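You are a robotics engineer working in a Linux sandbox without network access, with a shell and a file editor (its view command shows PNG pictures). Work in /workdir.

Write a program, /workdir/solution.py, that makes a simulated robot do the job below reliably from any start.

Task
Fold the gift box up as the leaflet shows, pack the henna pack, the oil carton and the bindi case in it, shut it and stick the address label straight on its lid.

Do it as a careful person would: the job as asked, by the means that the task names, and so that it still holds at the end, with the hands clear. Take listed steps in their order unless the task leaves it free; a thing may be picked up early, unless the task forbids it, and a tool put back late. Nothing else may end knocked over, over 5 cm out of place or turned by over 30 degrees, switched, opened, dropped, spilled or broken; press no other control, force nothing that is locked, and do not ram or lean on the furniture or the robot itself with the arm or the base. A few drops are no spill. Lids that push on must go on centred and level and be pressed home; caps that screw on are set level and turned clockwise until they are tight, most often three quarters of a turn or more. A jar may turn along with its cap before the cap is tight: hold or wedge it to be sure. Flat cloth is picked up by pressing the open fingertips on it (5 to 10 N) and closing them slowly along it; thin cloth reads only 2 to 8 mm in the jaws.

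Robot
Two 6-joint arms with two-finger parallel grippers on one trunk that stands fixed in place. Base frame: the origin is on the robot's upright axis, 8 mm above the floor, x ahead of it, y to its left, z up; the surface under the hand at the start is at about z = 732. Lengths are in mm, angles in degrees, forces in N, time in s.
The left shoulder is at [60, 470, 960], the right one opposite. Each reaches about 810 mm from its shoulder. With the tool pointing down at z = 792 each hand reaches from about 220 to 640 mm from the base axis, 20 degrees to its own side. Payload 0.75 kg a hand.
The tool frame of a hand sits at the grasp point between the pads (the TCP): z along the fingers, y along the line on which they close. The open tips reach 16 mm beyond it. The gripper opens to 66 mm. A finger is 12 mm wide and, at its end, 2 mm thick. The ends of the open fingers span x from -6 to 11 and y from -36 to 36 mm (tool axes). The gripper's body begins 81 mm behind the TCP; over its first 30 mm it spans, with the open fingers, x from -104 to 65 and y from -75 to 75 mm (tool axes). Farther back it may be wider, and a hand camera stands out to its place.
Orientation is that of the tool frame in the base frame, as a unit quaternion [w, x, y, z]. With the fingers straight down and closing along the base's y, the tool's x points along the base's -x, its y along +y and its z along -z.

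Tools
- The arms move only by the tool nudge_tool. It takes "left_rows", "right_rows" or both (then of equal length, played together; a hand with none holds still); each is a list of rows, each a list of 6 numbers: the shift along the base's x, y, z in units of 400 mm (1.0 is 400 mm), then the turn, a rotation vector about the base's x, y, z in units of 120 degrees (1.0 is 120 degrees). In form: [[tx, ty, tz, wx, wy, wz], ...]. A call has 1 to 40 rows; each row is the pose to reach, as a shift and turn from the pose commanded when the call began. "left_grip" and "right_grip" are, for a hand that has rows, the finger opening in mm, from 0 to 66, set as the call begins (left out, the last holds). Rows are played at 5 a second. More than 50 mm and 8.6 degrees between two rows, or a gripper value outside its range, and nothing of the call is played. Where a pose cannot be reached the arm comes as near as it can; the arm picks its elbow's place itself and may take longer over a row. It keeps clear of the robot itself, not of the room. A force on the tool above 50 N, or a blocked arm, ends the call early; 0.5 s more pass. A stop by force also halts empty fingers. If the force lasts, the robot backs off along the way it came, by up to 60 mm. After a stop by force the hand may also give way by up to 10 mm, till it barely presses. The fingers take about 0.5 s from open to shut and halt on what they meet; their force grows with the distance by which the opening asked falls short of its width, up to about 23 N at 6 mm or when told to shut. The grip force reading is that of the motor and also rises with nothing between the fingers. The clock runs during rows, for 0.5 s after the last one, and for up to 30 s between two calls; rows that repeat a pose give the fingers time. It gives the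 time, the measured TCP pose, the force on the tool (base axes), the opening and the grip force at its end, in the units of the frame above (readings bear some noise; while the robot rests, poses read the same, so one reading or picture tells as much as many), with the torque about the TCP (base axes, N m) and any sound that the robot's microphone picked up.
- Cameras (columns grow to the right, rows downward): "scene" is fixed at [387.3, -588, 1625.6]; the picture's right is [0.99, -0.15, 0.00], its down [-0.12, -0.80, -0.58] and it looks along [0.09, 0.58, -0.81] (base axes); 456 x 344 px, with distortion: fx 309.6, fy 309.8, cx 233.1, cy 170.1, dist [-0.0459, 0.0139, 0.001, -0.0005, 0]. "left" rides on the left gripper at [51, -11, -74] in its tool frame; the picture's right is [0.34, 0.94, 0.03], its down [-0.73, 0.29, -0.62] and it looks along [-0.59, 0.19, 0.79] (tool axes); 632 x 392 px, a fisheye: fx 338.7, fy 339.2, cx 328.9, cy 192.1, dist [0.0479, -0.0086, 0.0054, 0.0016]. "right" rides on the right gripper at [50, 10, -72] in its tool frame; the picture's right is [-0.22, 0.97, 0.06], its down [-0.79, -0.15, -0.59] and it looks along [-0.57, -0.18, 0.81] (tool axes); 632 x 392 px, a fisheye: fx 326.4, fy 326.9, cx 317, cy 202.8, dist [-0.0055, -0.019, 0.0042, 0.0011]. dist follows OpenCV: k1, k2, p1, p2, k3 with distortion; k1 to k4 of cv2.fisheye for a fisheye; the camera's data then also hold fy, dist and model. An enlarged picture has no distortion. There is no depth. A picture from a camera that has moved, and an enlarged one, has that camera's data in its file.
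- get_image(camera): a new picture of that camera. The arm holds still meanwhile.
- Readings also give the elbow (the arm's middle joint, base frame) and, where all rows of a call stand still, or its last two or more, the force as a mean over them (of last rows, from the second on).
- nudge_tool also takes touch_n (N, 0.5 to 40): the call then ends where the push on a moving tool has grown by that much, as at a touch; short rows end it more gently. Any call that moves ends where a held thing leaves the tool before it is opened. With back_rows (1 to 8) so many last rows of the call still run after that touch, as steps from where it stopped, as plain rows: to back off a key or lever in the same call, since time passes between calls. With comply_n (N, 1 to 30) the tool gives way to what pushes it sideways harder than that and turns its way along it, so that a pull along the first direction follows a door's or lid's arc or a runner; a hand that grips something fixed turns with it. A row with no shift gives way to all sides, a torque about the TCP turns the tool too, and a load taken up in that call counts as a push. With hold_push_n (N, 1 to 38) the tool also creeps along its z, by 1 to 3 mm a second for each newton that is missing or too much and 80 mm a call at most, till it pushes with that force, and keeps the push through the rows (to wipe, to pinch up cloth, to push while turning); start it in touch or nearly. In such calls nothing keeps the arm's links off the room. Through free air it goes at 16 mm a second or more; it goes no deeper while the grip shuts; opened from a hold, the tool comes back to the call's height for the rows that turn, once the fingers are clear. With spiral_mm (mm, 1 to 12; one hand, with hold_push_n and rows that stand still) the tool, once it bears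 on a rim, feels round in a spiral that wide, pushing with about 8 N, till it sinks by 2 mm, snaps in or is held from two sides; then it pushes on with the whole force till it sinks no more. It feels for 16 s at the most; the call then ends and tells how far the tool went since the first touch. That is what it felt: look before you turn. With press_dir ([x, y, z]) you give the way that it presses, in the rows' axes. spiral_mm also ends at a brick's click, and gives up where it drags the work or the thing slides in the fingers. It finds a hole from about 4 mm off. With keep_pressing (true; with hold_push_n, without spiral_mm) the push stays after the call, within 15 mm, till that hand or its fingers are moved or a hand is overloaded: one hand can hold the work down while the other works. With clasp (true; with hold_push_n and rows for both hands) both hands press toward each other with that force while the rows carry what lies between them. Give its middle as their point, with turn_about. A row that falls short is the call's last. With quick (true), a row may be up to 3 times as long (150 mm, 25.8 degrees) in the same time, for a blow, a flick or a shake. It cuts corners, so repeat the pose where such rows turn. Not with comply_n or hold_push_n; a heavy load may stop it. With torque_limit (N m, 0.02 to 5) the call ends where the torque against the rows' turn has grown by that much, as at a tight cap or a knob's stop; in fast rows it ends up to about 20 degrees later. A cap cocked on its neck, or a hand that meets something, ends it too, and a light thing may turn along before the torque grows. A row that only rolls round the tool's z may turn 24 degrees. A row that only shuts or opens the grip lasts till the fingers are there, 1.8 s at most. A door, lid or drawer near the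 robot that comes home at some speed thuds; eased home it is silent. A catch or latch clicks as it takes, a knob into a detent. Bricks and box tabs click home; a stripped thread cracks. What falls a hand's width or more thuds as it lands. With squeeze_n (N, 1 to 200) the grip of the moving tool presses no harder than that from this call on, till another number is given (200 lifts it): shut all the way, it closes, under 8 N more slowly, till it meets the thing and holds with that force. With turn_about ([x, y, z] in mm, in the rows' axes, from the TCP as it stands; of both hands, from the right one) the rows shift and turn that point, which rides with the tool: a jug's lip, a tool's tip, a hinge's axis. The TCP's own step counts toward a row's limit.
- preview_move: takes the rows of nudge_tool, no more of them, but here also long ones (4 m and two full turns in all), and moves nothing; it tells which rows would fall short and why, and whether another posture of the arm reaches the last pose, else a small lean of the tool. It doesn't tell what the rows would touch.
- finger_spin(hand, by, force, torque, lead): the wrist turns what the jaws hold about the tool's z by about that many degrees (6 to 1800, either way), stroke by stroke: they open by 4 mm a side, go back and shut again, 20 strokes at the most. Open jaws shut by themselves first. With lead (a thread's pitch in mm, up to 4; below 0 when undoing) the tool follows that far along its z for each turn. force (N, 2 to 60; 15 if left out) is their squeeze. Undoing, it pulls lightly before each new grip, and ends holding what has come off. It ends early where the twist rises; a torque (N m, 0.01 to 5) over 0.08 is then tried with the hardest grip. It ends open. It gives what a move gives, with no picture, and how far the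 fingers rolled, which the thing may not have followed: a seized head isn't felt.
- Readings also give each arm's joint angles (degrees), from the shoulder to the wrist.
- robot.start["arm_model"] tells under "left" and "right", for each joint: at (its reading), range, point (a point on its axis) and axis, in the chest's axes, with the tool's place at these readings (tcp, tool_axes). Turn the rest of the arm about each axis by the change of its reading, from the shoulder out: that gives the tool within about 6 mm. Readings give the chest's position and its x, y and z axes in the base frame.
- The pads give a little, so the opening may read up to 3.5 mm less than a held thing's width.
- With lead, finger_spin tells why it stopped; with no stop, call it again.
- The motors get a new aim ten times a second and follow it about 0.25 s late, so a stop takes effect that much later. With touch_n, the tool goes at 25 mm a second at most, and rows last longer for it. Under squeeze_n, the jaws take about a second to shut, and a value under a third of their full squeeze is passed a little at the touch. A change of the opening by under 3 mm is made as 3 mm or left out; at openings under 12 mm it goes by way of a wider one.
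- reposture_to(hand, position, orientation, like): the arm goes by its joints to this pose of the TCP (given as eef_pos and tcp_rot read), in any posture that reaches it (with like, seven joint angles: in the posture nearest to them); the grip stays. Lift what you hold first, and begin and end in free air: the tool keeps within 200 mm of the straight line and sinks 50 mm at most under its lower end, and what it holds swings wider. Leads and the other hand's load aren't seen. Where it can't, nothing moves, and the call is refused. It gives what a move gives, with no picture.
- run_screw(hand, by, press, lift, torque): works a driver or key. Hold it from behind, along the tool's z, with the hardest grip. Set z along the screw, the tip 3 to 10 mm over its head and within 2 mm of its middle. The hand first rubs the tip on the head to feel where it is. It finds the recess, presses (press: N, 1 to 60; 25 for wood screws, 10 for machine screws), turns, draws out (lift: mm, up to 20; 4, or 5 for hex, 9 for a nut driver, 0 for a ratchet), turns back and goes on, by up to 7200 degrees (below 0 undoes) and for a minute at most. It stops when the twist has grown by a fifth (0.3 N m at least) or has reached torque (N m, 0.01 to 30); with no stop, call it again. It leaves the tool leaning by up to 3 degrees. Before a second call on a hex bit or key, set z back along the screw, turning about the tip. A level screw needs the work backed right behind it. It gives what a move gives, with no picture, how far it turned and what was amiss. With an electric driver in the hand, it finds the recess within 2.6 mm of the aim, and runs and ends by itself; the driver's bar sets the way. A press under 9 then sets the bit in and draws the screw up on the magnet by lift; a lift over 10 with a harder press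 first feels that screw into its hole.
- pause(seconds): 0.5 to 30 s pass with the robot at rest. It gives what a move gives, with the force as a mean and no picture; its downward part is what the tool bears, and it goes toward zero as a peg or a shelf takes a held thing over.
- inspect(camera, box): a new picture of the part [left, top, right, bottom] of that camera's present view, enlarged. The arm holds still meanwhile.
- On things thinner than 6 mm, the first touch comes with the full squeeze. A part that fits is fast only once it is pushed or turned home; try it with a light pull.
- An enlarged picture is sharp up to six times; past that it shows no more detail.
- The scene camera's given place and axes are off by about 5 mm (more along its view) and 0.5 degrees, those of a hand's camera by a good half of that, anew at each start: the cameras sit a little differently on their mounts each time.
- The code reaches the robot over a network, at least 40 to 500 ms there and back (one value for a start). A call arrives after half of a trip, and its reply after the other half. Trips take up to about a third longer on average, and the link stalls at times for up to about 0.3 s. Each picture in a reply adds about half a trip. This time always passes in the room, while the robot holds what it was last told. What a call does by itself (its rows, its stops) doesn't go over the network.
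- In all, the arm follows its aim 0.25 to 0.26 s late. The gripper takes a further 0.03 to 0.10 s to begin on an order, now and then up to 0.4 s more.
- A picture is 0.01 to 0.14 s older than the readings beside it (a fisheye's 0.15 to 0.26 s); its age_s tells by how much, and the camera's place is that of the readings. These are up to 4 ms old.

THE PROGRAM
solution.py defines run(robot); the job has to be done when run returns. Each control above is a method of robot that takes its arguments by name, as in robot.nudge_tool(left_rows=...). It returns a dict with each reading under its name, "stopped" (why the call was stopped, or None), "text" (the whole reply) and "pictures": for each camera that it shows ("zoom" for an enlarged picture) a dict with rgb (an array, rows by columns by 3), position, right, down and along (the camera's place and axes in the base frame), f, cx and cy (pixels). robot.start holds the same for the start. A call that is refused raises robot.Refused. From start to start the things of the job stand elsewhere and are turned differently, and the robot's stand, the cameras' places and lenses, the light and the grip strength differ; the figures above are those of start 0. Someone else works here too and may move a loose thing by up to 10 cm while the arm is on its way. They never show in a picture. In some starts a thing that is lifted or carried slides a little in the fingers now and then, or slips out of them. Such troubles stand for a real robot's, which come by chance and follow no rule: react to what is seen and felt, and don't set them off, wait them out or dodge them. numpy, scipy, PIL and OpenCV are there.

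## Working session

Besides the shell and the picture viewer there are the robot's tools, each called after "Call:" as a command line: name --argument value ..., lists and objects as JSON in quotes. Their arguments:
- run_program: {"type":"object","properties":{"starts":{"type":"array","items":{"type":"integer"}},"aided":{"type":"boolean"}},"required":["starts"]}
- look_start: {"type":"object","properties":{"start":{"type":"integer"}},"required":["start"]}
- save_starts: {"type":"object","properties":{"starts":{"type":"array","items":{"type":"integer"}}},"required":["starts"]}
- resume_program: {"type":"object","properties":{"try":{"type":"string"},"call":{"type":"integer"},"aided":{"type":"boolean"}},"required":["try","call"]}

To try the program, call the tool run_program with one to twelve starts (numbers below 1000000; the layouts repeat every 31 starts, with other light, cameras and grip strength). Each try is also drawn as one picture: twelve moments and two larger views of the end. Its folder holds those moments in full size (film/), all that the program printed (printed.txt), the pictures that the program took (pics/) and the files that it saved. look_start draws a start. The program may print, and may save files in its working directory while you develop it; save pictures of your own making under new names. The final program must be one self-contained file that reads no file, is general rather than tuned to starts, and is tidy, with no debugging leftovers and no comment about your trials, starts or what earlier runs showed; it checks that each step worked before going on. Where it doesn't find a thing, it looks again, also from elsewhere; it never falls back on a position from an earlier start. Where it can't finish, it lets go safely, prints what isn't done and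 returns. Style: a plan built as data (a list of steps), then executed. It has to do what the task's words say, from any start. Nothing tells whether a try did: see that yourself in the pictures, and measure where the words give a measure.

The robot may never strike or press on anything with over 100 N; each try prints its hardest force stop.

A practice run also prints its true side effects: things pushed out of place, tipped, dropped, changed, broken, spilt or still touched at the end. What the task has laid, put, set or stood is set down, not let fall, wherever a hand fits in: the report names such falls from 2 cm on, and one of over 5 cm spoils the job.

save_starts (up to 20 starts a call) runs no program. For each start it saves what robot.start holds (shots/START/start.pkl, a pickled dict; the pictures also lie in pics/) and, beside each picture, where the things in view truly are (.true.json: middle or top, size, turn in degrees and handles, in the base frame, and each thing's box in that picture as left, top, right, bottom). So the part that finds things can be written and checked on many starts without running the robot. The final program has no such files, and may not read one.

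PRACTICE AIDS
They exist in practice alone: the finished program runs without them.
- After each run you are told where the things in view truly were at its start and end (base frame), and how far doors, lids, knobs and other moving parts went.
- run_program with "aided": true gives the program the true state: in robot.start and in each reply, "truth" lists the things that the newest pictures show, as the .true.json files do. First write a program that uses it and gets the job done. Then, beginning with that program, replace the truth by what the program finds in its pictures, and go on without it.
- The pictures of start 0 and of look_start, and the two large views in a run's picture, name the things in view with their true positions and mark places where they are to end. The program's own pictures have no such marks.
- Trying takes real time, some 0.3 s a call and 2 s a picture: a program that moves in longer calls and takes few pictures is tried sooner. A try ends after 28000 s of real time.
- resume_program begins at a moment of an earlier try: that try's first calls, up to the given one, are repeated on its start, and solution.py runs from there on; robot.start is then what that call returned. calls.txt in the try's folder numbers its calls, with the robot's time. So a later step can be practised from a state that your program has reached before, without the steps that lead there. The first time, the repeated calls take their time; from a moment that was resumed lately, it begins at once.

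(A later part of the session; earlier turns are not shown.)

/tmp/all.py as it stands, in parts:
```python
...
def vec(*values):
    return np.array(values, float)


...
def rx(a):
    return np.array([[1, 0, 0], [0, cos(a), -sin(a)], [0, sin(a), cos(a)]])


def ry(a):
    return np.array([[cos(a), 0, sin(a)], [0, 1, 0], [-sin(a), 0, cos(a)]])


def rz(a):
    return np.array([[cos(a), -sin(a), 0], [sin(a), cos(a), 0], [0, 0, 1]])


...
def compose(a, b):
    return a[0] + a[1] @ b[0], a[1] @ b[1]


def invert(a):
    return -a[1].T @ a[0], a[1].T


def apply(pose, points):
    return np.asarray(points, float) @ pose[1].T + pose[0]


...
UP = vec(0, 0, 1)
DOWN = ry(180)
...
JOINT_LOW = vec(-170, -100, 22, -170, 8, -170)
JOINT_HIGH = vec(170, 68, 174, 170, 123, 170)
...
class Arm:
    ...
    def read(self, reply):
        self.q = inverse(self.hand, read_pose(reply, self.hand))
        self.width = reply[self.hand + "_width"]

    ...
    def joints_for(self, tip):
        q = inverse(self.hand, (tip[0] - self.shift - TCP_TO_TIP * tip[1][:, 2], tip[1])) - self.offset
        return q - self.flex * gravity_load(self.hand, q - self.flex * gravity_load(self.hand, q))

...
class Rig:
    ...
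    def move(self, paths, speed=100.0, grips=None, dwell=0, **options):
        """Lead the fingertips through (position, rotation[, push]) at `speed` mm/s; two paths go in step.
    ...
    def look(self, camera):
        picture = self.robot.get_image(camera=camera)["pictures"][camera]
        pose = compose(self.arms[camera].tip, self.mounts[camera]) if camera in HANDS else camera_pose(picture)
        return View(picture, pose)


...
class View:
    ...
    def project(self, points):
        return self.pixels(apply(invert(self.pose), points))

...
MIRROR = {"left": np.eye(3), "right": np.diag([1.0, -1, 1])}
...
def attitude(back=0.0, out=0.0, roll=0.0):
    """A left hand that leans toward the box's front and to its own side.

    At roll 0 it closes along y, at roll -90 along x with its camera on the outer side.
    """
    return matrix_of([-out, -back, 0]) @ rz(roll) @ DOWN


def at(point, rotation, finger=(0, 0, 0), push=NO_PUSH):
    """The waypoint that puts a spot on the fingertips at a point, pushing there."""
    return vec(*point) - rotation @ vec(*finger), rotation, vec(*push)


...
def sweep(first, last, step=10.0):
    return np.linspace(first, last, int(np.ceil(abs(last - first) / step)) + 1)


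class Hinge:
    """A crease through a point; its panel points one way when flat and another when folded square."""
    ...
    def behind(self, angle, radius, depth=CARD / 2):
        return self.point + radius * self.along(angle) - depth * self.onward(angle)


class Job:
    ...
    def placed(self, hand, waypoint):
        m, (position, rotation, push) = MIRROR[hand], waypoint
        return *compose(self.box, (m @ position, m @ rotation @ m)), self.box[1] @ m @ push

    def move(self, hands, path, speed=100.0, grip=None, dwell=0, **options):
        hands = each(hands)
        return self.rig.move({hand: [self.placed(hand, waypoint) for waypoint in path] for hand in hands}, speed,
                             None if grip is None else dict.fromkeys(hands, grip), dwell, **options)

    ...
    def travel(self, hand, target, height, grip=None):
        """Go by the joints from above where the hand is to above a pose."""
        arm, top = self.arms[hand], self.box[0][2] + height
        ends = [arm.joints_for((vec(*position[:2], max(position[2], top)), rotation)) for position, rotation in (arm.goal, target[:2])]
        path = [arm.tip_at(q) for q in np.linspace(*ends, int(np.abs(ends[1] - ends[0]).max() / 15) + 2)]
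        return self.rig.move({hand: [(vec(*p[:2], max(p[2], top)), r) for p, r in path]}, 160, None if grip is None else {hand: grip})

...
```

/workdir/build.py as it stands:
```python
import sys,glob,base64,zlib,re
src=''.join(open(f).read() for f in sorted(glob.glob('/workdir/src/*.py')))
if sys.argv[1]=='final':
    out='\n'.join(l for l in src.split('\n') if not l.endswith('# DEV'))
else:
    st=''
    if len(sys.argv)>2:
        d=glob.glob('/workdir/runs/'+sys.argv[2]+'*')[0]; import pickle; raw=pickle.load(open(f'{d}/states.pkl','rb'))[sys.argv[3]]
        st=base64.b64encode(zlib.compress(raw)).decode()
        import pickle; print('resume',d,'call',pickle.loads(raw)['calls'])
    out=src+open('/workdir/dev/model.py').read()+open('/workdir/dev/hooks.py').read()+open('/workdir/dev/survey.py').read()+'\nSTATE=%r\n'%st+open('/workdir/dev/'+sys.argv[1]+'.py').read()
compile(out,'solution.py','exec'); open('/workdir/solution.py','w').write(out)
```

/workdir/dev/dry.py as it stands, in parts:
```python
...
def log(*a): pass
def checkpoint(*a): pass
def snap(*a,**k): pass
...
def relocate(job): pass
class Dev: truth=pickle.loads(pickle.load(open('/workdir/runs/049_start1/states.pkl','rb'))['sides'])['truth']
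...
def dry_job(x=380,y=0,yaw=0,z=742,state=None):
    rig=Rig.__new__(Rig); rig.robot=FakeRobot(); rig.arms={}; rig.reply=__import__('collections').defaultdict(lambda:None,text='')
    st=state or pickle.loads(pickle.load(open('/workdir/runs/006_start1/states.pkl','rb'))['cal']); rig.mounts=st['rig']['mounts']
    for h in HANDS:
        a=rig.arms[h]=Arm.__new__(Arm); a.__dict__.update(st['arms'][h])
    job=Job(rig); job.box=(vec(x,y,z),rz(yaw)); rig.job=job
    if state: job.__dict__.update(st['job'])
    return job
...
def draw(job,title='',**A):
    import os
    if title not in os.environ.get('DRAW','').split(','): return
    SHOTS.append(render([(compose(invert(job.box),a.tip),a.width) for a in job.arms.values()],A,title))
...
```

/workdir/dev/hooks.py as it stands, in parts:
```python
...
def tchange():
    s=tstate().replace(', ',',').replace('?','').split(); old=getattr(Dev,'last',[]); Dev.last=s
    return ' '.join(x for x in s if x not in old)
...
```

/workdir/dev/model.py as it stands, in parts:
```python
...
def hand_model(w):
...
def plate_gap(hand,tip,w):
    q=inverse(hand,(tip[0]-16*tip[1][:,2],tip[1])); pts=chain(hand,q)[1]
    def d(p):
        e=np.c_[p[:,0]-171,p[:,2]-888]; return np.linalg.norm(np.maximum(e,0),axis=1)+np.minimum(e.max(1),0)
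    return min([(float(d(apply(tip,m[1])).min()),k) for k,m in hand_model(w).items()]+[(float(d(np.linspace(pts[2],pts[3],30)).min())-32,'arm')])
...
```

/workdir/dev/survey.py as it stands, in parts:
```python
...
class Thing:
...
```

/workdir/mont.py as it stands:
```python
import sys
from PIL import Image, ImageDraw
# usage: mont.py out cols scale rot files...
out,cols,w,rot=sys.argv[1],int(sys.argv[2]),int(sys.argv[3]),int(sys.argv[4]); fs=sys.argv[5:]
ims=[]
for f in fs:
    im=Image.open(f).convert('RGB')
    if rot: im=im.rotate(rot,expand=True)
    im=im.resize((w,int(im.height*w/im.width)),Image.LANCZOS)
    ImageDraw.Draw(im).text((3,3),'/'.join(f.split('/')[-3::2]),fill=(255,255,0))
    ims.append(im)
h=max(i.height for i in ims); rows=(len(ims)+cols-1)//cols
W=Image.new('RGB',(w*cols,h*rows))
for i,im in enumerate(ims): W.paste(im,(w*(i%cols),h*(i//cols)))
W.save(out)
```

```bash
cd /workdir && python3 mont.py pics/m.png 2 632 0 runs/052_start1/s0[2-4]*.png runs/052_start1/film/$(ls runs/052_start1/film | tail -1); cat runs/052_start1/log.txt | cut -c1-250 | head -5; python3 - <<'E'
import pickle
r=pickle.load(open('/workdir/runs/052_start1/rec.pkl','rb'))
for t in r[-2]['o']['truth']:
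    if 'label' in t['name'] or 'lid' == t['name'][-3:]: print(t)
E
cat dev/dry.py dev/model.py
```

```text
#371 L [-65 362 255] e[0.3 0.2 2.4] F[0 -0 -3] w28 | box[381,16,745] y-2 t0 F=89 B=91 lid=91 flap=90 Lfe=89 Lbe=89 Lo=90 Lt=86 Li=94 Lw=89 Rfe=89 Rbe=89 Ro=90 Rt=93 Ri=86 Rw=89 
{'name': 'address label', 'centre': [411.0, -401.0, 818.0], 'size': [55.0, 78.0, 0.0], 'yaw': -70.0, 'tilt': 0, 'foot_top_z': [818.0, 819.0]}
#372 R [-80 -4 153] e[0.7 -1.2 -1.2] F[-2 -6 0] w0 |  
  snap 1 lid box[381, 16, 745] y-2 t0 F=89 B=91? lid=91 flap=90 Lfe=89? Lbe=89? Lo=90? Lt=86 Li=94 Lw=89 Rfe=89? Rbe=89? Ro=90 Rt=93 Ri=86 Rw=89
#374 R [22 -402 171] e[1.1 0.2 -2 ] F[-5 -1 -1] w0 |  
{'name': 'address label', 'centre': [411.0, -401.0, 818.0], 'size': [55.0, 78.0, 0.0], 'yaw': -70.0, 'tilt': 0, 'foot_top_z': [818.0, 819.0]}
{'name': 'label feeder', 'centre': [452.0, -387.0, 781.0], 'size': [120.0, 118.0, 75.0], 'yaw': -70.0, 'tilt': 0, 'foot_top_z': [743.0, 818.0]}
# dry run of an experiment with ideal motion: reach, plate, hand-hand and table clearances; draws moments
exec(open('/workdir/dev/lib.py').read()); exec(open('/workdir/dev/model.py').read())
exec(open('/workdir/dev/survey.py').read())
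SHOTS=[]; VERBOSE=True; WORST={}
def log(*a): pass
def checkpoint(*a): pass
def snap(*a,**k): pass
def tstate(): return ''
def relocate(job): pass
class Dev: truth=pickle.loads(pickle.load(open('/workdir/runs/049_start1/states.pkl','rb'))['sides'])['truth']
Rig.look=lambda *a:None
class FakeRobot:
    def pause(s,**k): return {}
def dry_job(x=380,y=0,yaw=0,z=742,state=None):
    rig=Rig.__new__(Rig); rig.robot=FakeRobot(); rig.arms={}; rig.reply=__import__('collections').defaultdict(lambda:None,text='')
    st=state or pickle.loads(pickle.load(open('/workdir/runs/006_start1/states.pkl','rb'))['cal']); rig.mounts=st['rig']['mounts']
    for h in HANDS:
        a=rig.arms[h]=Arm.__new__(Arm); a.__dict__.update(st['arms'][h])
    job=Job(rig); job.box=(vec(x,y,z),rz(yaw)); rig.job=job
    if state: job.__dict__.update(st['job'])
    return job
def _rows(self,steps):
    self.todo=steps; return []
def _play(self,call):
    import inspect
    who='/'.join(f.function for f in inspect.stack()[2:6] if f.function not in('move','<module>','experiment','<lambda>','dry'))
    hs=[h for h in HANDS if h+'_rows' in call]; res={}
    cards={n:apply(p,edge_points(PANELS[n][3],8)[0]+1.5*UP) for n,p in panel_poses(self.job.angles).items()}
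    def note(k,v):
        res[k]=min(res.get(k,(999,)),v)
    for h in hs:
        if h+'_grip' in call: self.arms[h].width=call[h+'_grip']
    for i in range(len(self.arms[hs[0]].todo)):
        for h in hs:
            a=self.arms[h]; t,a.push=a.todo[i]; q=a.joints_for(t); note('jump',(-np.abs(q-a.q).max(),i)); a.q=a.aim=q
            m=np.minimum(q-JOINT_LOW,JOINT_HIGH-q); note('joint',(m.min(),'j%d'%m.argmin(),i)); note('plate',(*plate_gap(h,t,a.width),i))
            for k,p in hand_model(a.width).items():
                b=apply(compose(invert(self.job.box),t),p[1])
                if not k.startswith('fin'): note('table',(b[:,2].min(),k,i))
                if (b[:,2]<82).any(): note('wide',(-np.abs(b[b[:,2]<82,1]).max(),k,i))
                if not k.startswith('fin'):
                    for n,c in cards.items(): note('card',((apply(compose(invert(t),self.job.box),c)@p[2][:,:3].T+p[2][:,3]).max(1).min(),k,n,i))
        L,R=self.arms['left'],self.arms['right']; note('hands',(*hand_gap(L.tip,L.width,R.tip,R.width),i))
    bad={k:v for k,v in res.items() if v[0]<dict(joint=2,plate=3,table=12,hands=8,wide=-240,card=2,jump=-25)[k]}
    if bad and VERBOSE: print(' ',who,hs[0][0].upper(),'; '.join('%s %.0f %s'%(k,v[0],' '.join(map(str,v[1:]))) for k,v in bad.items()))
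    return 'click'
Arm.rows_for=_rows; Rig.play=_play; _reaches=Arm.reaches
_move=Rig.move
def _m(self,*a,**k):
    Arm.reaches=lambda s,t:True
    try: return _move(self,*a,**k)
    finally: Arm.reaches=_reaches
Rig.move=_m
def render(hands,A,title='',eyes=((-1,0.0,0.25),(0,1,0.1),(-0.01,0,1)),size=330,scale=0.62):
    tris=[]
    for k,p in panel_polys(A).items():
        for i in range(1,len(p)-1): tris.append((p[[0,i,i+1]],(255,150,190)))
    for (t,w),c in zip(hands,((120,160,255),(130,220,130))):
        for v,_,_,sim in hand_model(w).values():
            for s in sim: tris.append((apply(t,v[s]),c))
    ims=[]
    for e in eyes:
        e=unit(vec(*e)); r=unit(np.cross(-e,UP)); u=np.cross(r,-e); M=np.array([r,-u,e]); im=np.full((size,size,3),255,np.uint8); Z=np.full((size,size),-1e9)
        for t,c in tris:
            p=(t-vec(20,0,90))@M.T*scale+[size/2,size/2,0]; n=np.cross(p[1]-p[0],p[2]-p[0])
            if np.linalg.norm(n)<1e-6: continue
            n=unit(n); m=np.zeros((size,size),np.uint8); cv2.fillConvexPoly(m,np.round(p[:,:2]).astype(np.int32),1); yy,xx=np.nonzero(m)
            z=np.clip(p[0,2]-(n[0]*(xx-p[0,0])+n[1]*(yy-p[0,1]))/(n[2]+1e-9),p[:,2].min(),p[:,2].max()); k=z>Z[yy,xx]
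            Z[yy[k],xx[k]]=z[k]; im[yy[k],xx[k]]=np.array(c)*(0.45+0.55*abs(n@unit(vec(.4,-.6,1))))
        ims.append(im)
    im=np.hstack(ims); cv2.putText(im,title,(3,14),0,.5,(0,0,0)); return im
def draw(job,title='',**A):
    import os
    if title not in os.environ.get('DRAW','').split(','): return
    SHOTS.append(render([(compose(invert(job.box),a.tip),a.width) for a in job.arms.values()],A,title))
def show(cols=1):
    while len(SHOTS)%cols: SHOTS.append(SHOTS[0]*0)
    save('m',np.vstack([np.hstack(SHOTS[i:i+cols]) for i in range(0,len(SHOTS),cols)]))
if len(sys.argv)>1 and sys.argv[0].endswith('dry.py'):
    exec(open('/workdir/dev/'+sys.argv[1]+'.py').read())
    if len(sys.argv)>3:
        experiment(dry_job(state=pickle.loads(pickle.load(open(glob.glob('/workdir/runs/'+sys.argv[2]+'*')[0]+'/states.pkl','rb'))[sys.argv[3]])))
    else:
        for pose in eval(sys.argv[2]) if len(sys.argv)>2 else [(384,35,-3)]:
            print(pose); experiment(dry_job(*pose))
    if SHOTS: show()
# ---- dev-only geometric model
import itertools
from scipy.spatial import ConvexHull
def _box(x,y,z): return np.array(list(itertools.product(x,y,z)),float)
def hand_parts(w):
    P={}
    for s in (1,-1):
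        h=w/2
        P['fin%+d'%s]=np.vstack([_box((-5,10),(s*h,s*(h+2)),(0,)),_box((-24,18),(s*h,s*(h+23)),(-55,)),_box((-29,27),(s*h,s*(h+28)),(-70,-88))])
    P['rail']=_box((-38,20),(-78,78),(-120,-90)); P['cam']=_box((35,65),(-30,30),(-125,-86))
    P['mount']=np.vstack([_box((-110,-62),(-24,24),(-155,-110)),_box((-40,),(-24,24),(-150,-125))]); P['body']=_box((-30,30),(-32,32),(-235,-120))
    return P
_H={}
def hand_model(w):
    w=int(round(w))
    if w not in _H:
        out={}
        for k,v in hand_parts(w).items():
            hull=ConvexHull(v); pts=[v]
            for a,b in {tuple(sorted(e)) for t in hull.simplices for e in itertools.combinations(t,2)}:
                pts.append(np.linspace(v[a],v[b],int(np.linalg.norm(v[a]-v[b])/7)+2))
            out[k]=(v,np.vstack(pts),hull.equations,hull.simplices)
        _H[w]=out
    return _H[w]
def hand_gap(ta,wa,tb,wb):
    best=(999,'')
    if np.linalg.norm(ta[0]-tb[0])>450: return best
    for (t1,w1,t2,w2,rev) in ((ta,wa,tb,wb,0),(tb,wb,ta,wa,1)):
        rel=compose(invert(t2),t1)
        for k,(v,pts,_,_) in hand_model(w1).items():
            p=apply(rel,pts)
            for k2,(_,_,eq,_) in hand_model(w2).items():
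                best=min(best,(float((p@eq[:,:3].T+eq[:,3]).max(1).min()),k2+'/'+k if rev else k+'/'+k2))
    return best
def plate_gap(hand,tip,w):
    q=inverse(hand,(tip[0]-16*tip[1][:,2],tip[1])); pts=chain(hand,q)[1]
    def d(p):
        e=np.c_[p[:,0]-171,p[:,2]-888]; return np.linalg.norm(np.maximum(e,0),axis=1)+np.minimum(e.max(1),0)
    return min([(float(d(apply(tip,m[1])).min()),k) for k,m in hand_model(w).items()]+[(float(d(np.linspace(pts[2],pts[3],30)).min())-32,'arm')])
def _sym(half): return half+[(x,-y) for x,y in half[::-1]]
def panel_polys(A):
    """A: dict short name -> angle; returns dict name -> mid-plane polygon in the box frame"""
    def H(p,ax,a): r=matrix_of(vec(*ax)*a); p=vec(*p,1.5); return p-r@p,r
    g=lambda k:A.get(k,0.)
    I=(np.zeros(3),np.eye(3)); F=H((-51.6,0),(0,1,0),g('F')); B=H((51.6,0),(0,-1,0),g('B')); L=compose(B,H((104.6,0),(0,-1,0),g('lid'))); T=compose(L,H((202.6,0),(0,-1,0),g('flap')))
    P={'base':(I,_sym([(-51.6,88.3),(51.6,88.3)])),'F':(F,_sym([(-103.7,85),(-51.6,85)])),'B':(B,_sym([(51.6,85),(104.6,85)])),'lid':(L,_sym([(104.6,77),(202.6,77)])),'flap':(T,_sym([(202.6,72),(229,72),(242.8,65.3),(249.2,51.7)]))}
    for n,s in (('L',1),('R',-1)):
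        m=lambda pts:[(x,s*y) for x,y in pts]; Y=lambda y,k:H((0,s*y),(s,0,0),g(n+k))
        ear=[(54.3,85),(101.6,85),(100,106.7),(85.9,131.4),(58.3,131.4),(54.3,127.4)]
        P[n+'be']=(compose(B,Y(85,'be')),m(ear)); P[n+'fe']=(compose(F,Y(85,'fe')),m([(-x,y) for x,y in ear]))
        O=Y(88.3,'o'); Tp=compose(O,Y(141.4,'t')); In=compose(Tp,Y(147.9,'i'))
        P[n+'o']=(O,m([(-52.3,88.3),(52.3,88.3),(52.3,141.4),(-52.3,141.4)])); P[n+'t']=(Tp,m([(-48.4,141.4),(48.4,141.4),(48,147.9),(-48,147.9)]))
        P[n+'i']=(In,m([(-48,147.9),(48,147.9),(45.4,197.5),(-45.4,197.5)]))
        P[n+'w']=(compose(L,Y(77,'w')),m([(105.8,77),(108.8,88.5),(118,100),(133,111.8),(148.5,120),(181.5,120),(196.1,77)]))
    return {k:apply(p,np.c_[np.array(pts),np.full(len(pts),1.5)]) for k,(p,pts) in P.items()}
```

View /workdir/pics/m.png

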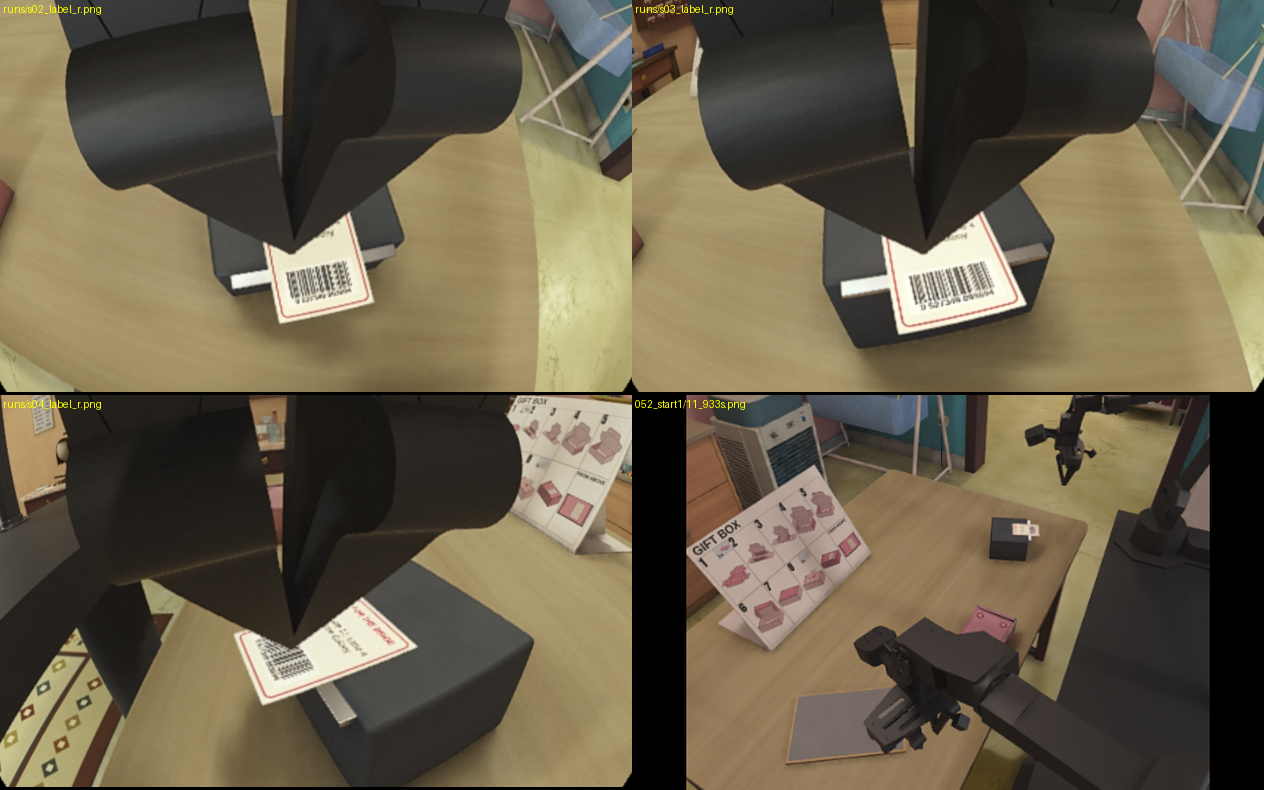

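```bash
cd /workdir && cat > dev/t13.py <<'E'
import sys; sys.argv=['x']
exec(open('/workdir/dev/dry.py').read())
job=dry_job(372,10,0); arm=job.arms['right']
def truth(n):
    T={}
    for f in glob.glob(f'/workdir/shots/{n}/pics/*.true.json'):
        d=json.load(open(f))
        for t in (d if isinstance(d,list) else d['things']): T[t['name']]=t
    return T
def R(yaw,L,phi,roll): return rz(yaw)@ry(-L)@rx(phi)@rz(roll)@DOWN
def ok(p,r,w=30):
    q=arm.joints_for((p,r)); m=np.minimum(q-JOINT_LOW,JOINT_HIGH-q).min()
    return m>3 and plate_gap('right',(p,r),w)[0]>6
print('place')
for roll in (90,-90):
  for phi in (-45,-30,-15,0,15,30,45):
    print(roll,phi,[L for L in range(20,75,5) if ok(vec(343,10,797),R(0,L,phi,roll)) and ok(vec(318,10,805),R(0,L,phi,roll))])
for n in range(20):
    T=truth(n); t=T.get('address label')
    if not t: print(n,'none'); continue
    yaw=t['yaw']+90; p=vec(*t['centre'])+rz(yaw)@vec(-27,0,5)
    s=''
    for phi in (-30,0,30):
        Ls=[L for L in range(10,75,5) if ok(p,R(yaw,L,phi,90))]
        s+=' | %d: %s'%(phi,(min(Ls),max(Ls),len(Ls)) if Ls else None)
    print(n,t['centre'],yaw,s)
E
python3 dev/t13.py
```

```text
place
90 -45 []
90 -30 []
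90 -15 [20, 25, 30, 35, 40, 45]
90 0 [20, 25, 30, 35, 40, 45]
90 15 [20, 25, 30, 35, 40]
90 30 [20, 35, 40]
90 45 []
-90 -45 []
-90 -30 []
-90 -15 []
-90 0 [40, 45]
-90 15 [35, 40, 45]
-90 30 [20, 35, 40, 45]
-90 45 [20, 25]
0 [425.0, -357.0, 808.0] 28.0  | -30: (10, 55, 10) | 0: (10, 70, 12) | 30: (10, 70, 10)
1 [411.0, -401.0, 818.0] 20.0  | -30: (10, 55, 10) | 0: (10, 60, 9) | 30: (10, 70, 10)
2 [319.0, -390.0, 808.0] -8.0  | -30: (10, 25, 4) | 0: (10, 20, 3) | 30: (10, 15, 2)
3 [296.0, -378.0, 820.0] -28.0  | -30: (10, 35, 6) | 0: (10, 10, 1) | 30: None
4 [396.0, -400.0, 806.0] -30.0  | -30: (10, 70, 13) | 0: (10, 60, 11) | 30: (10, 50, 5)
5 [322.0, -452.0, 813.0] 4.0  | -30: (10, 20, 3) | 0: (10, 20, 3) | 30: (10, 15, 2)
6 [292.0, -371.0, 810.0] -26.0  | -30: (10, 25, 4) | 0: None | 30: None
7 [297.0, -369.0, 811.0] -33.0  | -30: (10, 45, 8) | 0: (10, 15, 2) | 30: None
8 [341.0, -351.0, 825.0] -3.0  | -30: (10, 50, 9) | 0: (10, 35, 6) | 30: (10, 35, 4)
9 [417.0, -300.0, 824.0] 25.0  | -30: (10, 60, 11) | 0: (10, 25, 4) | 30: (10, 70, 11)
10 [340.0, -368.0, 820.0] -16.0  | -30: (10, 55, 10) | 0: (10, 35, 6) | 30: (10, 35, 5)
11 [471.0, -363.0, 815.0] -32.0  | -30: (10, 70, 13) | 0: (10, 70, 13) | 30: (10, 70, 10)
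12 [367.0, -391.0, 818.0] -30.0  | -30: (10, 70, 13) | 0: (10, 55, 10) | 30: (10, 45, 5)
13 [387.0, -433.0, 823.0] -36.0  | -30: (10, 70, 13) | 0: (10, 60, 11) | 30: (10, 50, 6)
14 [436.0, -293.0, 824.0] 36.0  | -30: (10, 65, 12) | 0: (10, 70, 12) | 30: (10, 70, 10)
15 [273.0, -430.0, 813.0] 2.0  | -30: None | 0: None | 30: None
16 [292.0, -421.0, 819.0] -21.0  | -30: (10, 20, 3) | 0: (10, 10, 1) | 30: None
17 [522.0, -246.0, 818.0] 28.0  | -30: (10, 70, 13) | 0: (10, 30, 5) | 30: (10, 70, 10)
18 [413.0, -299.0, 814.0] 22.0  | -30: (10, 55, 10) | 0: (10, 40, 5) | 30: (10, 70, 11)
19 [443.0, -379.0, 818.0] 23.0  | -30: (10, 70, 13) | 0: (10, 70, 11) | 30: (10, 70, 11)
```

```bash
cd /workdir && python3 - <<'E'
import pickle
s=pickle.load(open('shots/1/start.pkl','rb'))
m=s['arm_model']['right']
print([ (j['range']) for j in (m['joints'] if 'joints' in m else m)] if True else 0)
E
cat > dev/t13.py <<'E'
import sys; sys.argv=['x']
exec(open('/workdir/dev/dry.py').read())
job=dry_job(372,10,0); arm=job.arms['right']
def truth(n):
    T={}
    for f in glob.glob(f'/workdir/shots/{n}/pics/*.true.json'):
        d=json.load(open(f))
        for t in (d if isinstance(d,list) else d['things']): T[t['name']]=t
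    return T
def R(yaw,L,phi,roll): return rz(yaw)@ry(-L)@rx(phi)@rz(roll)@DOWN
def why(p,r,z,w=30):
    q=arm.joints_for((p,r)); m=np.minimum(q-JOINT_LOW,JOINT_HIGH-q)
    if m.min()<3: return str(m.argmin())
    if plate_gap('right',(p,r),w)[0]<6: return 'P'
    if min(apply((p,r),v[0])[:,2].min() for v in hand_model(w).values())<z+10: return 'T'
    return '.'
PH=(-75,-60,-45,-30,-15,0,15,30,45,60,75); LS=range(20,75,10)
print(' '*12,' '.join('%6d'%p for p in PH))
for roll in (90,-90):
  for yaw in (0,180):
    print('pl %4d %4d'%(roll,yaw),' '.join(''.join(why(vec(378,12,797)+rz(yaw)@vec(-35,0,0),R(yaw,L,phi,roll),744) for L in LS) for phi in PH))
for roll in (90,-90):
  for n in (1,2,3,5,6,7,8,9,14,15,16,17):
    T=truth(n); t=T.get('address label')
    yaw=t['yaw']+90; p=vec(*t['centre'])+rz(yaw)@vec(-27,0,5)
    print('%2d %4d %4d'%(n,roll,yaw),' '.join(''.join(why(p,R(yaw,L,phi,roll),p[2]-80) for L in LS) for phi in PH))
E
python3 dev/t13.py
```

```text
                -75    -60    -45    -30    -15      0     15     30     45     60     75
pl   90    0 444411 111111 111111 211111 ....PP ....PP ....PP .4..PP ..3.PP 5...33 5TTTTT
pl   90  180 TTTTTT TTTTT1 ...111 ..1111 121111 221111 221114 214444 444444 444444 444444
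pl  -90    0 444411 111111 111111 211111 555.PP 55..PP .5..PP .4..PP ..3.PP TTTT33 TTTTTT
pl  -90  180 TTTTTT ....T1 ...111 ..1111 121111 221111 221114 214444 444444 444444 444444
 1   90   20 TTT.TT ...... ....PP ....PP .....P .4...P .5.... .5.... 55.... 55.... 55...T
 2   90   -8 TTT.TT .....P ...PPP .PPPPP .PPPPP .PPPPP 432222 5P2224 5PPPPP PPPPPP ..PPPP
 3   90  -28 TTT.TT ...... ....PP ..PPPP .PPPPP PPPPPP PPPPPP 52222P 222222 222221 PPPPPP
 5   90    4 TTT.TT ...PPP .PPPPP .PPPPP .PP222 .43333 .5P222 5PPPPP 5PPPPP 5..PPP 5...PP
 6   90  -26 TTT.TT ...... ...PPP .PPPPP PPPPPP PPPPPP PPPPPP P2222P 222221 222221 PPPPPP
 7   90  -33 TTT.TT ...... ...... ...PPP .PPPPP PPPPPP PPPPPP 3222PP 222222 222244 PPPPP1
 8   90   -3 TTT.TT ...... ....PP ....PP ...PPP ..PPPP .4PP22 .5P222 5..PPP 5...PP 5...PP
 9   90   25 TTT.TT ...... ....PP .....P .....P .43333 ...... .5.... .5.... 55.... 555..T
14   90   36 TTT.TT ...... .....P .....P ....33 ...... ...... .55... .55... .55... .55..T
15   90    2 PPPPPP PPPPPP PPPPPP PPPPPP PP2222 P22222 P52222 5P2222 5PPPPP 5PPPPP PPPPPP
16   90  -21 TTT.TT ...... ..PPPP .PPPPP PPPPPP PPPPPP P42222 P22221 522222 PPPPPP PPPPPP
17   90   28 TTT.TT ...... ...... ...... ...... ..4333 ..5... ..5... ..5... ..55.. ..55.T
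 1  -90   20 5....T 5..... 55..PP .5..PP .5...P .4...P ...... ...... ...... ...... TTT.TT
 2  -90   -8 5...PP 5..PPP 5.PPPP 5PPPPP 5PPPPP .PPPPP 432222 PP2224 PPPPPP .PPPPP TTTPPP
 3  -90  -28 5....T 5...PP 5...PP 5PPPPP 5PPPPP 5PPPPP 5PPPPP 42222P 222222 222221 PPPPPP
 5  -90    4 5..PPP 5PPPPP 5PPPPP 5PPPPP .PP222 .43333 .PP222 .PPPPP ..PPPP ....PP TTT.TT
 6  -90  -26 5....T 5..PPP 5.PPPP 5PPPPP 5PPPPP PPPPPP PPPPPP P2222P 222221 222221 PPPPPP
 7  -90  -33 5....T 5....P 5..PPP ..PPPP .PPPPP PPPPPP PPPPPP 3222PP 222222 222244 PPPPP1
 8  -90   -3 5....P 5...PP 5...PP 5.PPPP 55PPPP .5PPPP .4PP22 ...222 ....PP ....PP TTT.TT
 9  -90   25 55...T 55.... 55..PP .5...P .5...P .43333 ...... ...... ...... ...... TTT.TT
14  -90   36 55...T 55.... .5...P .5...P ....33 ...... ...... ...... ...... ...... TTT.TT
15  -90    2 PPPPPP 5PPPPP 5PPPPP 5PPPPP 5P2222 P52222 P22222 PP2222 PPPPPP PPPPPP PPPPPP
16  -90  -21 5...PP 5..PPP 5PPPPP 5PPPPP 5PPPPP 5PPPPP P42222 P22221 P22222 PPPPPP PPPPPP
17  -90   28 .555.T .55... .55... ..5... ..5... ..4333 ...... ...... ...... ...... TTT.TTTraceback (most recent call last):
  File "<stdin>", line 4, in <module>
TypeError: string indices must be integers, not 'str'
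```

```bash
cd /workdir && cat > dev/e3.py <<'E'
def zoom(name,cam,c,w):
    rig=Dev.rig; v=rig.look(cam); u=v.project(c); r=w*v.lens['f']/np.linalg.norm(c-v.pose[0]); H,W=v.rgb.shape[:2]
    bx=np.clip(np.r_[u-[r,.62*r],u+[r,.62*r]],0,[W-1,H-1,W-1,H-1])
    rgb=rig.robot.inspect(camera=cam,box=[int(x) for x in bx])['pictures']['zoom']['rgb'][::-1,::-1]
    Dev.npic+=1; cv2.imwrite('s%02d_%s_z.png'%(Dev.npic,name),np.asarray(rgb,np.uint8)[...,::-1])
def lab(n):
    snap(n,cams=('right',)); t=Dev.truth['address label']; log('   label',t['centre'],t['yaw'],t['tilt'],t['size'],t['foot_top_z'])
def experiment(job):
    rig=job.rig; t=Thing('address label')
    frame=compose((t.centre,rz(t.yaw+90)),(vec(-15,0,0),np.eye(3)))
    def go(path,speed=60,grip=None,**k): return rig.move({'right':[(*compose(frame,w[:2]),frame[1]@w[2]) for w in path]},speed,None if grip is None else {'right':grip},**k)
    r=attitude(15,0,90); s=np.sign((r@vec(0,1,0))[0]); log('s',s)
    pad=lambda w:(2,-s*w/2,-10)
    h=Hinge((0,0,0),(-1,0,0))
    go([at((-32,0,60),r,pad(66))],150,66); go([at((-32,0,1),r,pad(66))],60,dwell=1); lab('down')
    go([at(h.behind(0,23,0),r,pad(66))],25,dwell=1); lab('touch')
    go([at(h.behind(a,23-a/40,0),r,pad(66)) for a in sweep(0,30)],30,dwell=1); lab('30')
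    go([at(h.behind(a,23-a/40,0),r,pad(66)) for a in sweep(30,58)],30,dwell=1); lab('58')
    checkpoint('hooked')
    for w in (44,22,0): go([at(h.behind(58,21.5,0),r,pad(w))],55,w)
    go([at(h.behind(58,21.5,0),r,pad(0))],55,dwell=3); lab('shut')
    checkpoint('pinched')
    go([at((0,0,45),r,pad(0))],30); lab('up1')
    go([at((15,0,75),r,pad(0))],30); lab('up2')
    go([at((25,0,110),r,pad(0))],30); lab('up3')
    checkpoint('peeled')
E
python3 dev/dry.py e3 052 seen 2>&1 | tail; python3 build.py e3 052 seen
```

```text
  _m/go R wide -449 fin+1 4
  _m/go R wide -448 fin+1 0
  _m/go R wide -446 fin+1 0
  _m/go R wide -439 fin+1 0
resume /workdir/runs/052_start1 call 380
```

Call:
resume_program --try "052_start1" --call 380 --aided true

```text
start 1: the program ran to its end; ended at 960 s after 20 calls; force stops 0; side effects: bk label is still touched; picture: runs/053_start1/film.png
truly, at the start (base frame, mm): gift box middle [384.0, 35.0, 745.0], turned -93.0 degrees; henna pack middle [612.0, 349.0, 759.0], turned 135.0 degrees; gift box inside top [388.0, 34.0, 746.0], turned -93.0 degrees; oil carton middle [575.0, 295.0, 761.0], turned 101.0 degrees; bindi case middle [511.0, 272.0, 759.0], turned 57.0 degrees; address label middle [411.0, -401.0, 818.0], turned -70.0 degrees; gift box left inner wall middle [394.0, 208.0, 745.0], turned to -0.0 degrees (shut 90.0, open 0.0); gift box left wall top middle [392.0, 179.0, 745.0], turned to -0.0 degrees (shut 90.0, open 0.0); gift box left outer wall middle [390.0, 149.0, 745.0], turned to -0.0 degrees (shut 90.0, open 0.0); gift box left front ear middle [313.0, 146.0, 745.0], turned to -0.0 degrees (shut 90.0, open 0.0); gift box right front ear middle [301.0, -68.0, 745.0], turned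 to -0.0 degrees (shut 90.0, open 0.0); gift box left back ear middle [466.0, 137.0, 745.0], turned to 0.0 degrees (shut 90.0, open 0.0); gift box right outer wall middle [377.0, -80.0, 745.0], turned to -0.0 degrees (shut 90.0, open 0.0); gift box right wall top middle [376.0, -110.0, 745.0], turned to -0.0 degrees (shut 90.0, open 0.0); gift box front wall middle [306.0, 39.0, 745.0], turned to 0.0 degrees (shut 90.0, open 0.0); gift box right inner wall middle [374.0, -139.0, 745.0], turned to -0.0 degrees (shut 90.0, open 0.0)
truly, at the end (base frame, mm): address label middle [426.0, -397.0, 896.0], turned -69.0 degrees; label feeder middle [452.0, -387.0, 781.0], turned -70.0 degrees; gift box left wall top middle [384.0, 101.0, 798.0], turned to 85.7 degrees (shut 90.0, open 0.0); gift box right wall top middle [377.0, -69.0, 797.0], turned to 92.8 degrees (shut 90.0, open 0.0); gift board middle [562.0, 313.0, 747.0], turned -58.0 degrees; gift box right outer wall middle [377.0, -72.0, 771.0], turned to 89.5 degrees (shut 90.0, open 0.0); gift box right inner wall middle [377.0, -65.0, 772.0], turned to 86.4 degrees (shut 90.0, open 0.0); gift box left outer wall middle [384.0, 105.0, 771.0], turned to 89.5 degrees (shut 90.0, open 0.0); gift box left inner wall middle [384.0, 98.0, 772.0], turned to 93.5 degrees (shut 90.0, open 0.0); gift box lid middle [381.0, 16.0, 795.0], turned to 91.2 degrees (shut 90.0, open 0.0); gift box front wall middle [329.0, 18.0, 771.0], turned to 89.1 degrees (shut 90.0, open 0.0); gift box tuck flap middle [332.0, 18.0, 770.0], turned to 90.3 degrees (shut 90.0, open 0.0)
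truly, parts that move: gift box left inner wall turns from 90 (shut) to 0 (open) degrees: -0 at the start, -0 to 93.5 on the way, 93.5 at the end; gift box left wall top turns from 90 (shut) to 0 (open) degrees: -0 at the start, -0 to 85.7 on the way, 85.7 at the end; gift box left outer wall turns from 90 (shut) to 0 (open) degrees: -0 at the start, -0 to 89.5 on the way, 89.5 at the end; gift box left front ear turns from 90 (shut) to 0 (open) degrees: -0 at the start, -0 to -0 on the way, -0 at the end; gift box right front ear turns from 90 (shut) to 0 (open) degrees: -0 at the start, -0 to -0 on the way, -0 at the end; gift box left back ear turns from 90 (shut) to 0 (open) degrees: 0 at the start, 0 to 0 on the way, 0 at the end; gift box right outer wall turns from 90 (shut) to 0 (open) degrees: -0 at the start, -0 to 89.5 on the way, 89.5 at the end; gift box right wall top turns from 90 (shut) to 0 (open) degrees: -0 at the start, -0 to 92.8 on the way, 92.8 at the end
END box[381, 16, 745] y-2 t0 F=89 B=91? lid=91 flap=90 Lfe=89? Lbe=89? Lo=90 Lt=86 Li=94 Lw=89? Rfe=89? Rbe=89? Ro=90 Rt=93 Ri=86 Rw=89?
```

```bash
cd /workdir && ./L "" 40 150 | grep -v snap; grep label runs/053*/log.txt
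```

```text
runs/053_start1
11:35
s -1.0
#381 R [34 -419 133] e[-1.2 0.1 -2.3] F[1 0 2] w66 | box[381,16,745] y-2 t0 F=89 B=91 lid=91 flap=90 Lfe=89 Lbe=89 Lo=90 Lt=86 Li=94 Lw=89 Rfe=89 Rbe=
#382 R [34 -419 74] e[-0.8 -1 -2.4] F[1 1 2] w66 |  
   label [411.0, -401.0, 818.0] -70.0 0 [55.0, 78.0, 0.0] [818.0, 819.0]
#384 R [42 -415 73] e[-0.3 -1.3 -2.4] F[-4 -2 1] w66 |  
   label [411.0, -401.0, 818.0] -70.0 0 [55.0, 78.0, 0.0] [818.0, 819.0]
#386 R [46 -414 84] e[0.3 -0.6 0.3] F[-0 -0 -3] w66 |  
   label [412.0, -401.0, 824.0] -70.0 0 [55.0, 78.0, 0.0] [818.0, 830.0]
#388 R [53 -411 91] e[-0.6 -0.9 -2.9] F[-4 -1 0] w66 |  
   label [414.0, -400.0, 828.0] -70.0 0 [55.0, 78.0, 0.0] [818.0, 837.0]
== checkpoint hooked call 389 t 946 cpu 0 box[381, 16, 745] y-2 t0 F=89 B=91? lid=91 flap=90 Lfe=89? Lbe=89? Lo=90 Lt=86 Li=94 Lw=89? Rfe=89? Rbe=89? 
#390 R [43 -415 89] e[0.8 -0.1 -0 ] F[4 2 -1] w44 |  
#391 R [33 -419 86] e[0.7 0 0.3] F[4 2 -2] w22 |  
#392 R [23 -423 83] e[1.3 0.8 1 ] F[5 2 0] w0 |  
#393 R [23 -423 83] e[1.3 0.8 1 ] F[3 2 1] w0 |  
   label [410.0, -401.0, 829.0] -69.0 16 [55.0, 78.0, 0.0] [816.0, 842.0]
== checkpoint pinched call 394 t 952 cpu 0 box[381, 16, 745] y-2 t0 F=89 B=91? lid=91 flap=90 Lfe=89? Lbe=89? Lo=90 Lt=86 Li=94? Lw=89? Rfe=89? Rbe=89
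#395 R [34 -419 110] e[0.3 -1.1 0.2] F[-1 -1 -3] w0 |  
   label [417.0, -400.0, 843.0] -70.0 41 [55.0, 78.0, 0.0] [818.0, 868.0]
#397 R [48 -413 140] e[0.2 -1.2 0.5] F[0 -1 -3] w0 |  
   label [416.0, -401.0, 861.0] -70.0 76 [55.0, 78.0, 0.0] [823.0, 899.0]
#399 R [57 -409 175] e[-0 -1 0.2] F[-0 0 -4] w0 |  
   label [426.0, -397.0, 896.0] -70.0 76 [55.0, 78.0, 0.0] [858.0, 934.0]
== checkpoint peeled call 400 t 960 cpu 0 box[381, 16, 745] y-2 t0 F=89 B=91? lid=91 flap=90 Lfe=89? Lbe=89? Lo=90 Lt=86 Li=94 Lw=89? Rfe=89? Rbe=89? 
   label [411.0, -401.0, 818.0] -70.0 0 [55.0, 78.0, 0.0] [818.0, 819.0]
   label [411.0, -401.0, 818.0] -70.0 0 [55.0, 78.0, 0.0] [818.0, 819.0]
   label [412.0, -401.0, 824.0] -70.0 0 [55.0, 78.0, 0.0] [818.0, 830.0]
   label [414.0, -400.0, 828.0] -70.0 0 [55.0, 78.0, 0.0] [818.0, 837.0]
   label [410.0, -401.0, 829.0] -69.0 16 [55.0, 78.0, 0.0] [816.0, 842.0]
   label [417.0, -400.0, 843.0] -70.0 41 [55.0, 78.0, 0.0] [818.0, 868.0]
   label [416.0, -401.0, 861.0] -70.0 76 [55.0, 78.0, 0.0] [823.0, 899.0]
   label [426.0, -397.0, 896.0] -70.0 76 [55.0, 78.0, 0.0] [858.0, 934.0]
```

View /workdir/pics/m.png

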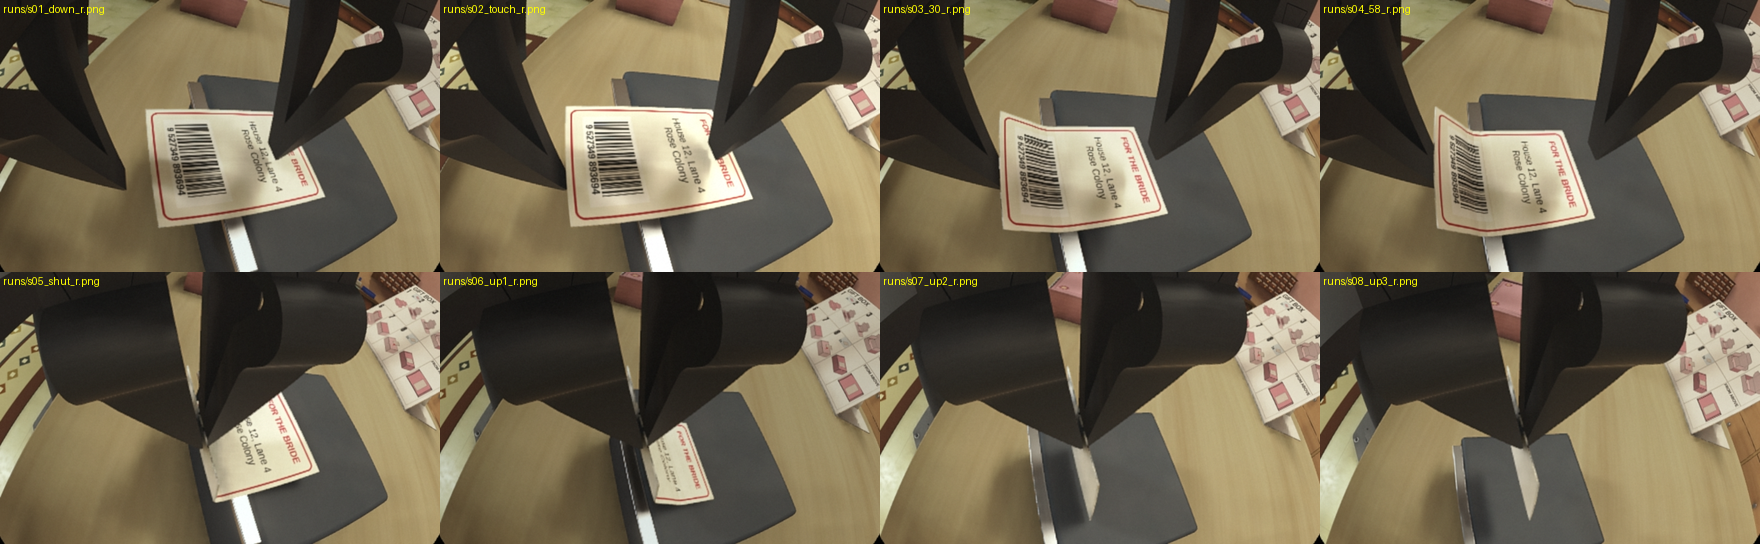

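```bash
cd /workdir && cat > dev/e3.py <<'E'
def lab(n,cams=('right',)):
    snap(n,(0,0,50),90,cams=cams); t=Dev.truth['address label']; log('   label',apply(invert(Dev.job.box),t['centre']),t['yaw'],t['tilt'],t['foot_top_z'],tchange())
def experiment(job):
    rig=job.rig; t=Thing('address label'); Dev.job=job; relocate(job)
    inhand=apply(invert(job.arms['right'].tip),t.centre); log('in hand',inhand)
    free=39+np.clip(inhand[2],20,32); r=attitude(42,0,-90); f=(np.clip(inhand[0],-3,6),0,0); top=52.5
    h=Hinge((39,0,top),(-1,0,0))
    def spot(a,up=0): return at(h.behind(a,free-(48-a)/20,0)+up*UP,r,f)
    job.travel('right',job.placed('right',spot(48,10)),150)
    job.move('right',[spot(48,8)],100,dwell=1); lab('over')
    job.move('right',[spot(a) for a in sweep(48,28)],30); lab('28')
    job.move('right',[spot(a) for a in sweep(28,8)],30); lab('8')
    checkpoint('laid')
    l=attitude(-5,35,-90); e=(10,0,0)
    job.move('left',[at((25,120,130),l,e),at((27,0,top+10),l,e)],140,grip=0)
    job.move('left',[at((27,0,top),l,e),at((27,0,top),l,e,-7*UP)],30,dwell=2); lab('pressed',('left','right'))
    draw(job,'l',F=89, B=89, lid=91, Lo=90, Lt=90, Li=90, Ro=90, Rt=90, Ri=90, Lfe=90, Lbe=90, Rfe=90, Rbe=90, flap=90, Lw=90, Rw=90)
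    checkpoint('pressed')
    p=spot(8)[0]
    job.move('right',[at(p,r,(0,-5,0))],30,grip=10,dwell=2); lab('open')
    job.move('right',[at(p+(-20,0,6),r,(0,-5,0))],30); lab('back')
    job.move('right',[at(p+(-25,20,40),r,(0,-5,0))],60,grip=66); lab('off')
    checkpoint('off')
E
sed -i "s/^def tstate(): return ''/def tstate(): return ''\ndef tchange(): return ''/" dev/dry.py
python3 -c "
exec(open('dev/lib.py').read())
print(attitude(42,0,-90), attitude(15,0,90), MIRROR['right']@attitude(42,0,-90)@MIRROR['right'])"
DRAW=l python3 dev/dry.py e3 053 peeled 2>&1 | tail; python3 build.py e3 053 peeled
```

```text
[[ 0.    0.74  0.67]
 [ 1.    0.   -0.  ]
 [-0.    0.67 -0.74]] [[-0.   -0.97  0.26]
 [-1.    0.    0.  ]
 [-0.   -0.26 -0.97]] [[ 0.   -0.74  0.67]
 [-1.    0.    0.  ]
 [-0.   -0.67 -0.74]]
  _m L hands -8 rail/rail 19
  _m L hands -5 rail/rail 0
  _m R hands -7 rail/rail 0
  _m R hands -3 rail/rail 0
  _m R hands -0 rail/fin-1 0
resume /workdir/runs/053_start1 call 400
```

```bash
cd /workdir && sed -i 's/l=attitude(-5,35,-90)/l=attitude(-10,52,-90)/' dev/e3.py && DRAW=l python3 dev/dry.py e3 053 peeled 2>&1 | tail; python3 build.py e3 053 peeled
```

```text
resume /workdir/runs/053_start1 call 400
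```

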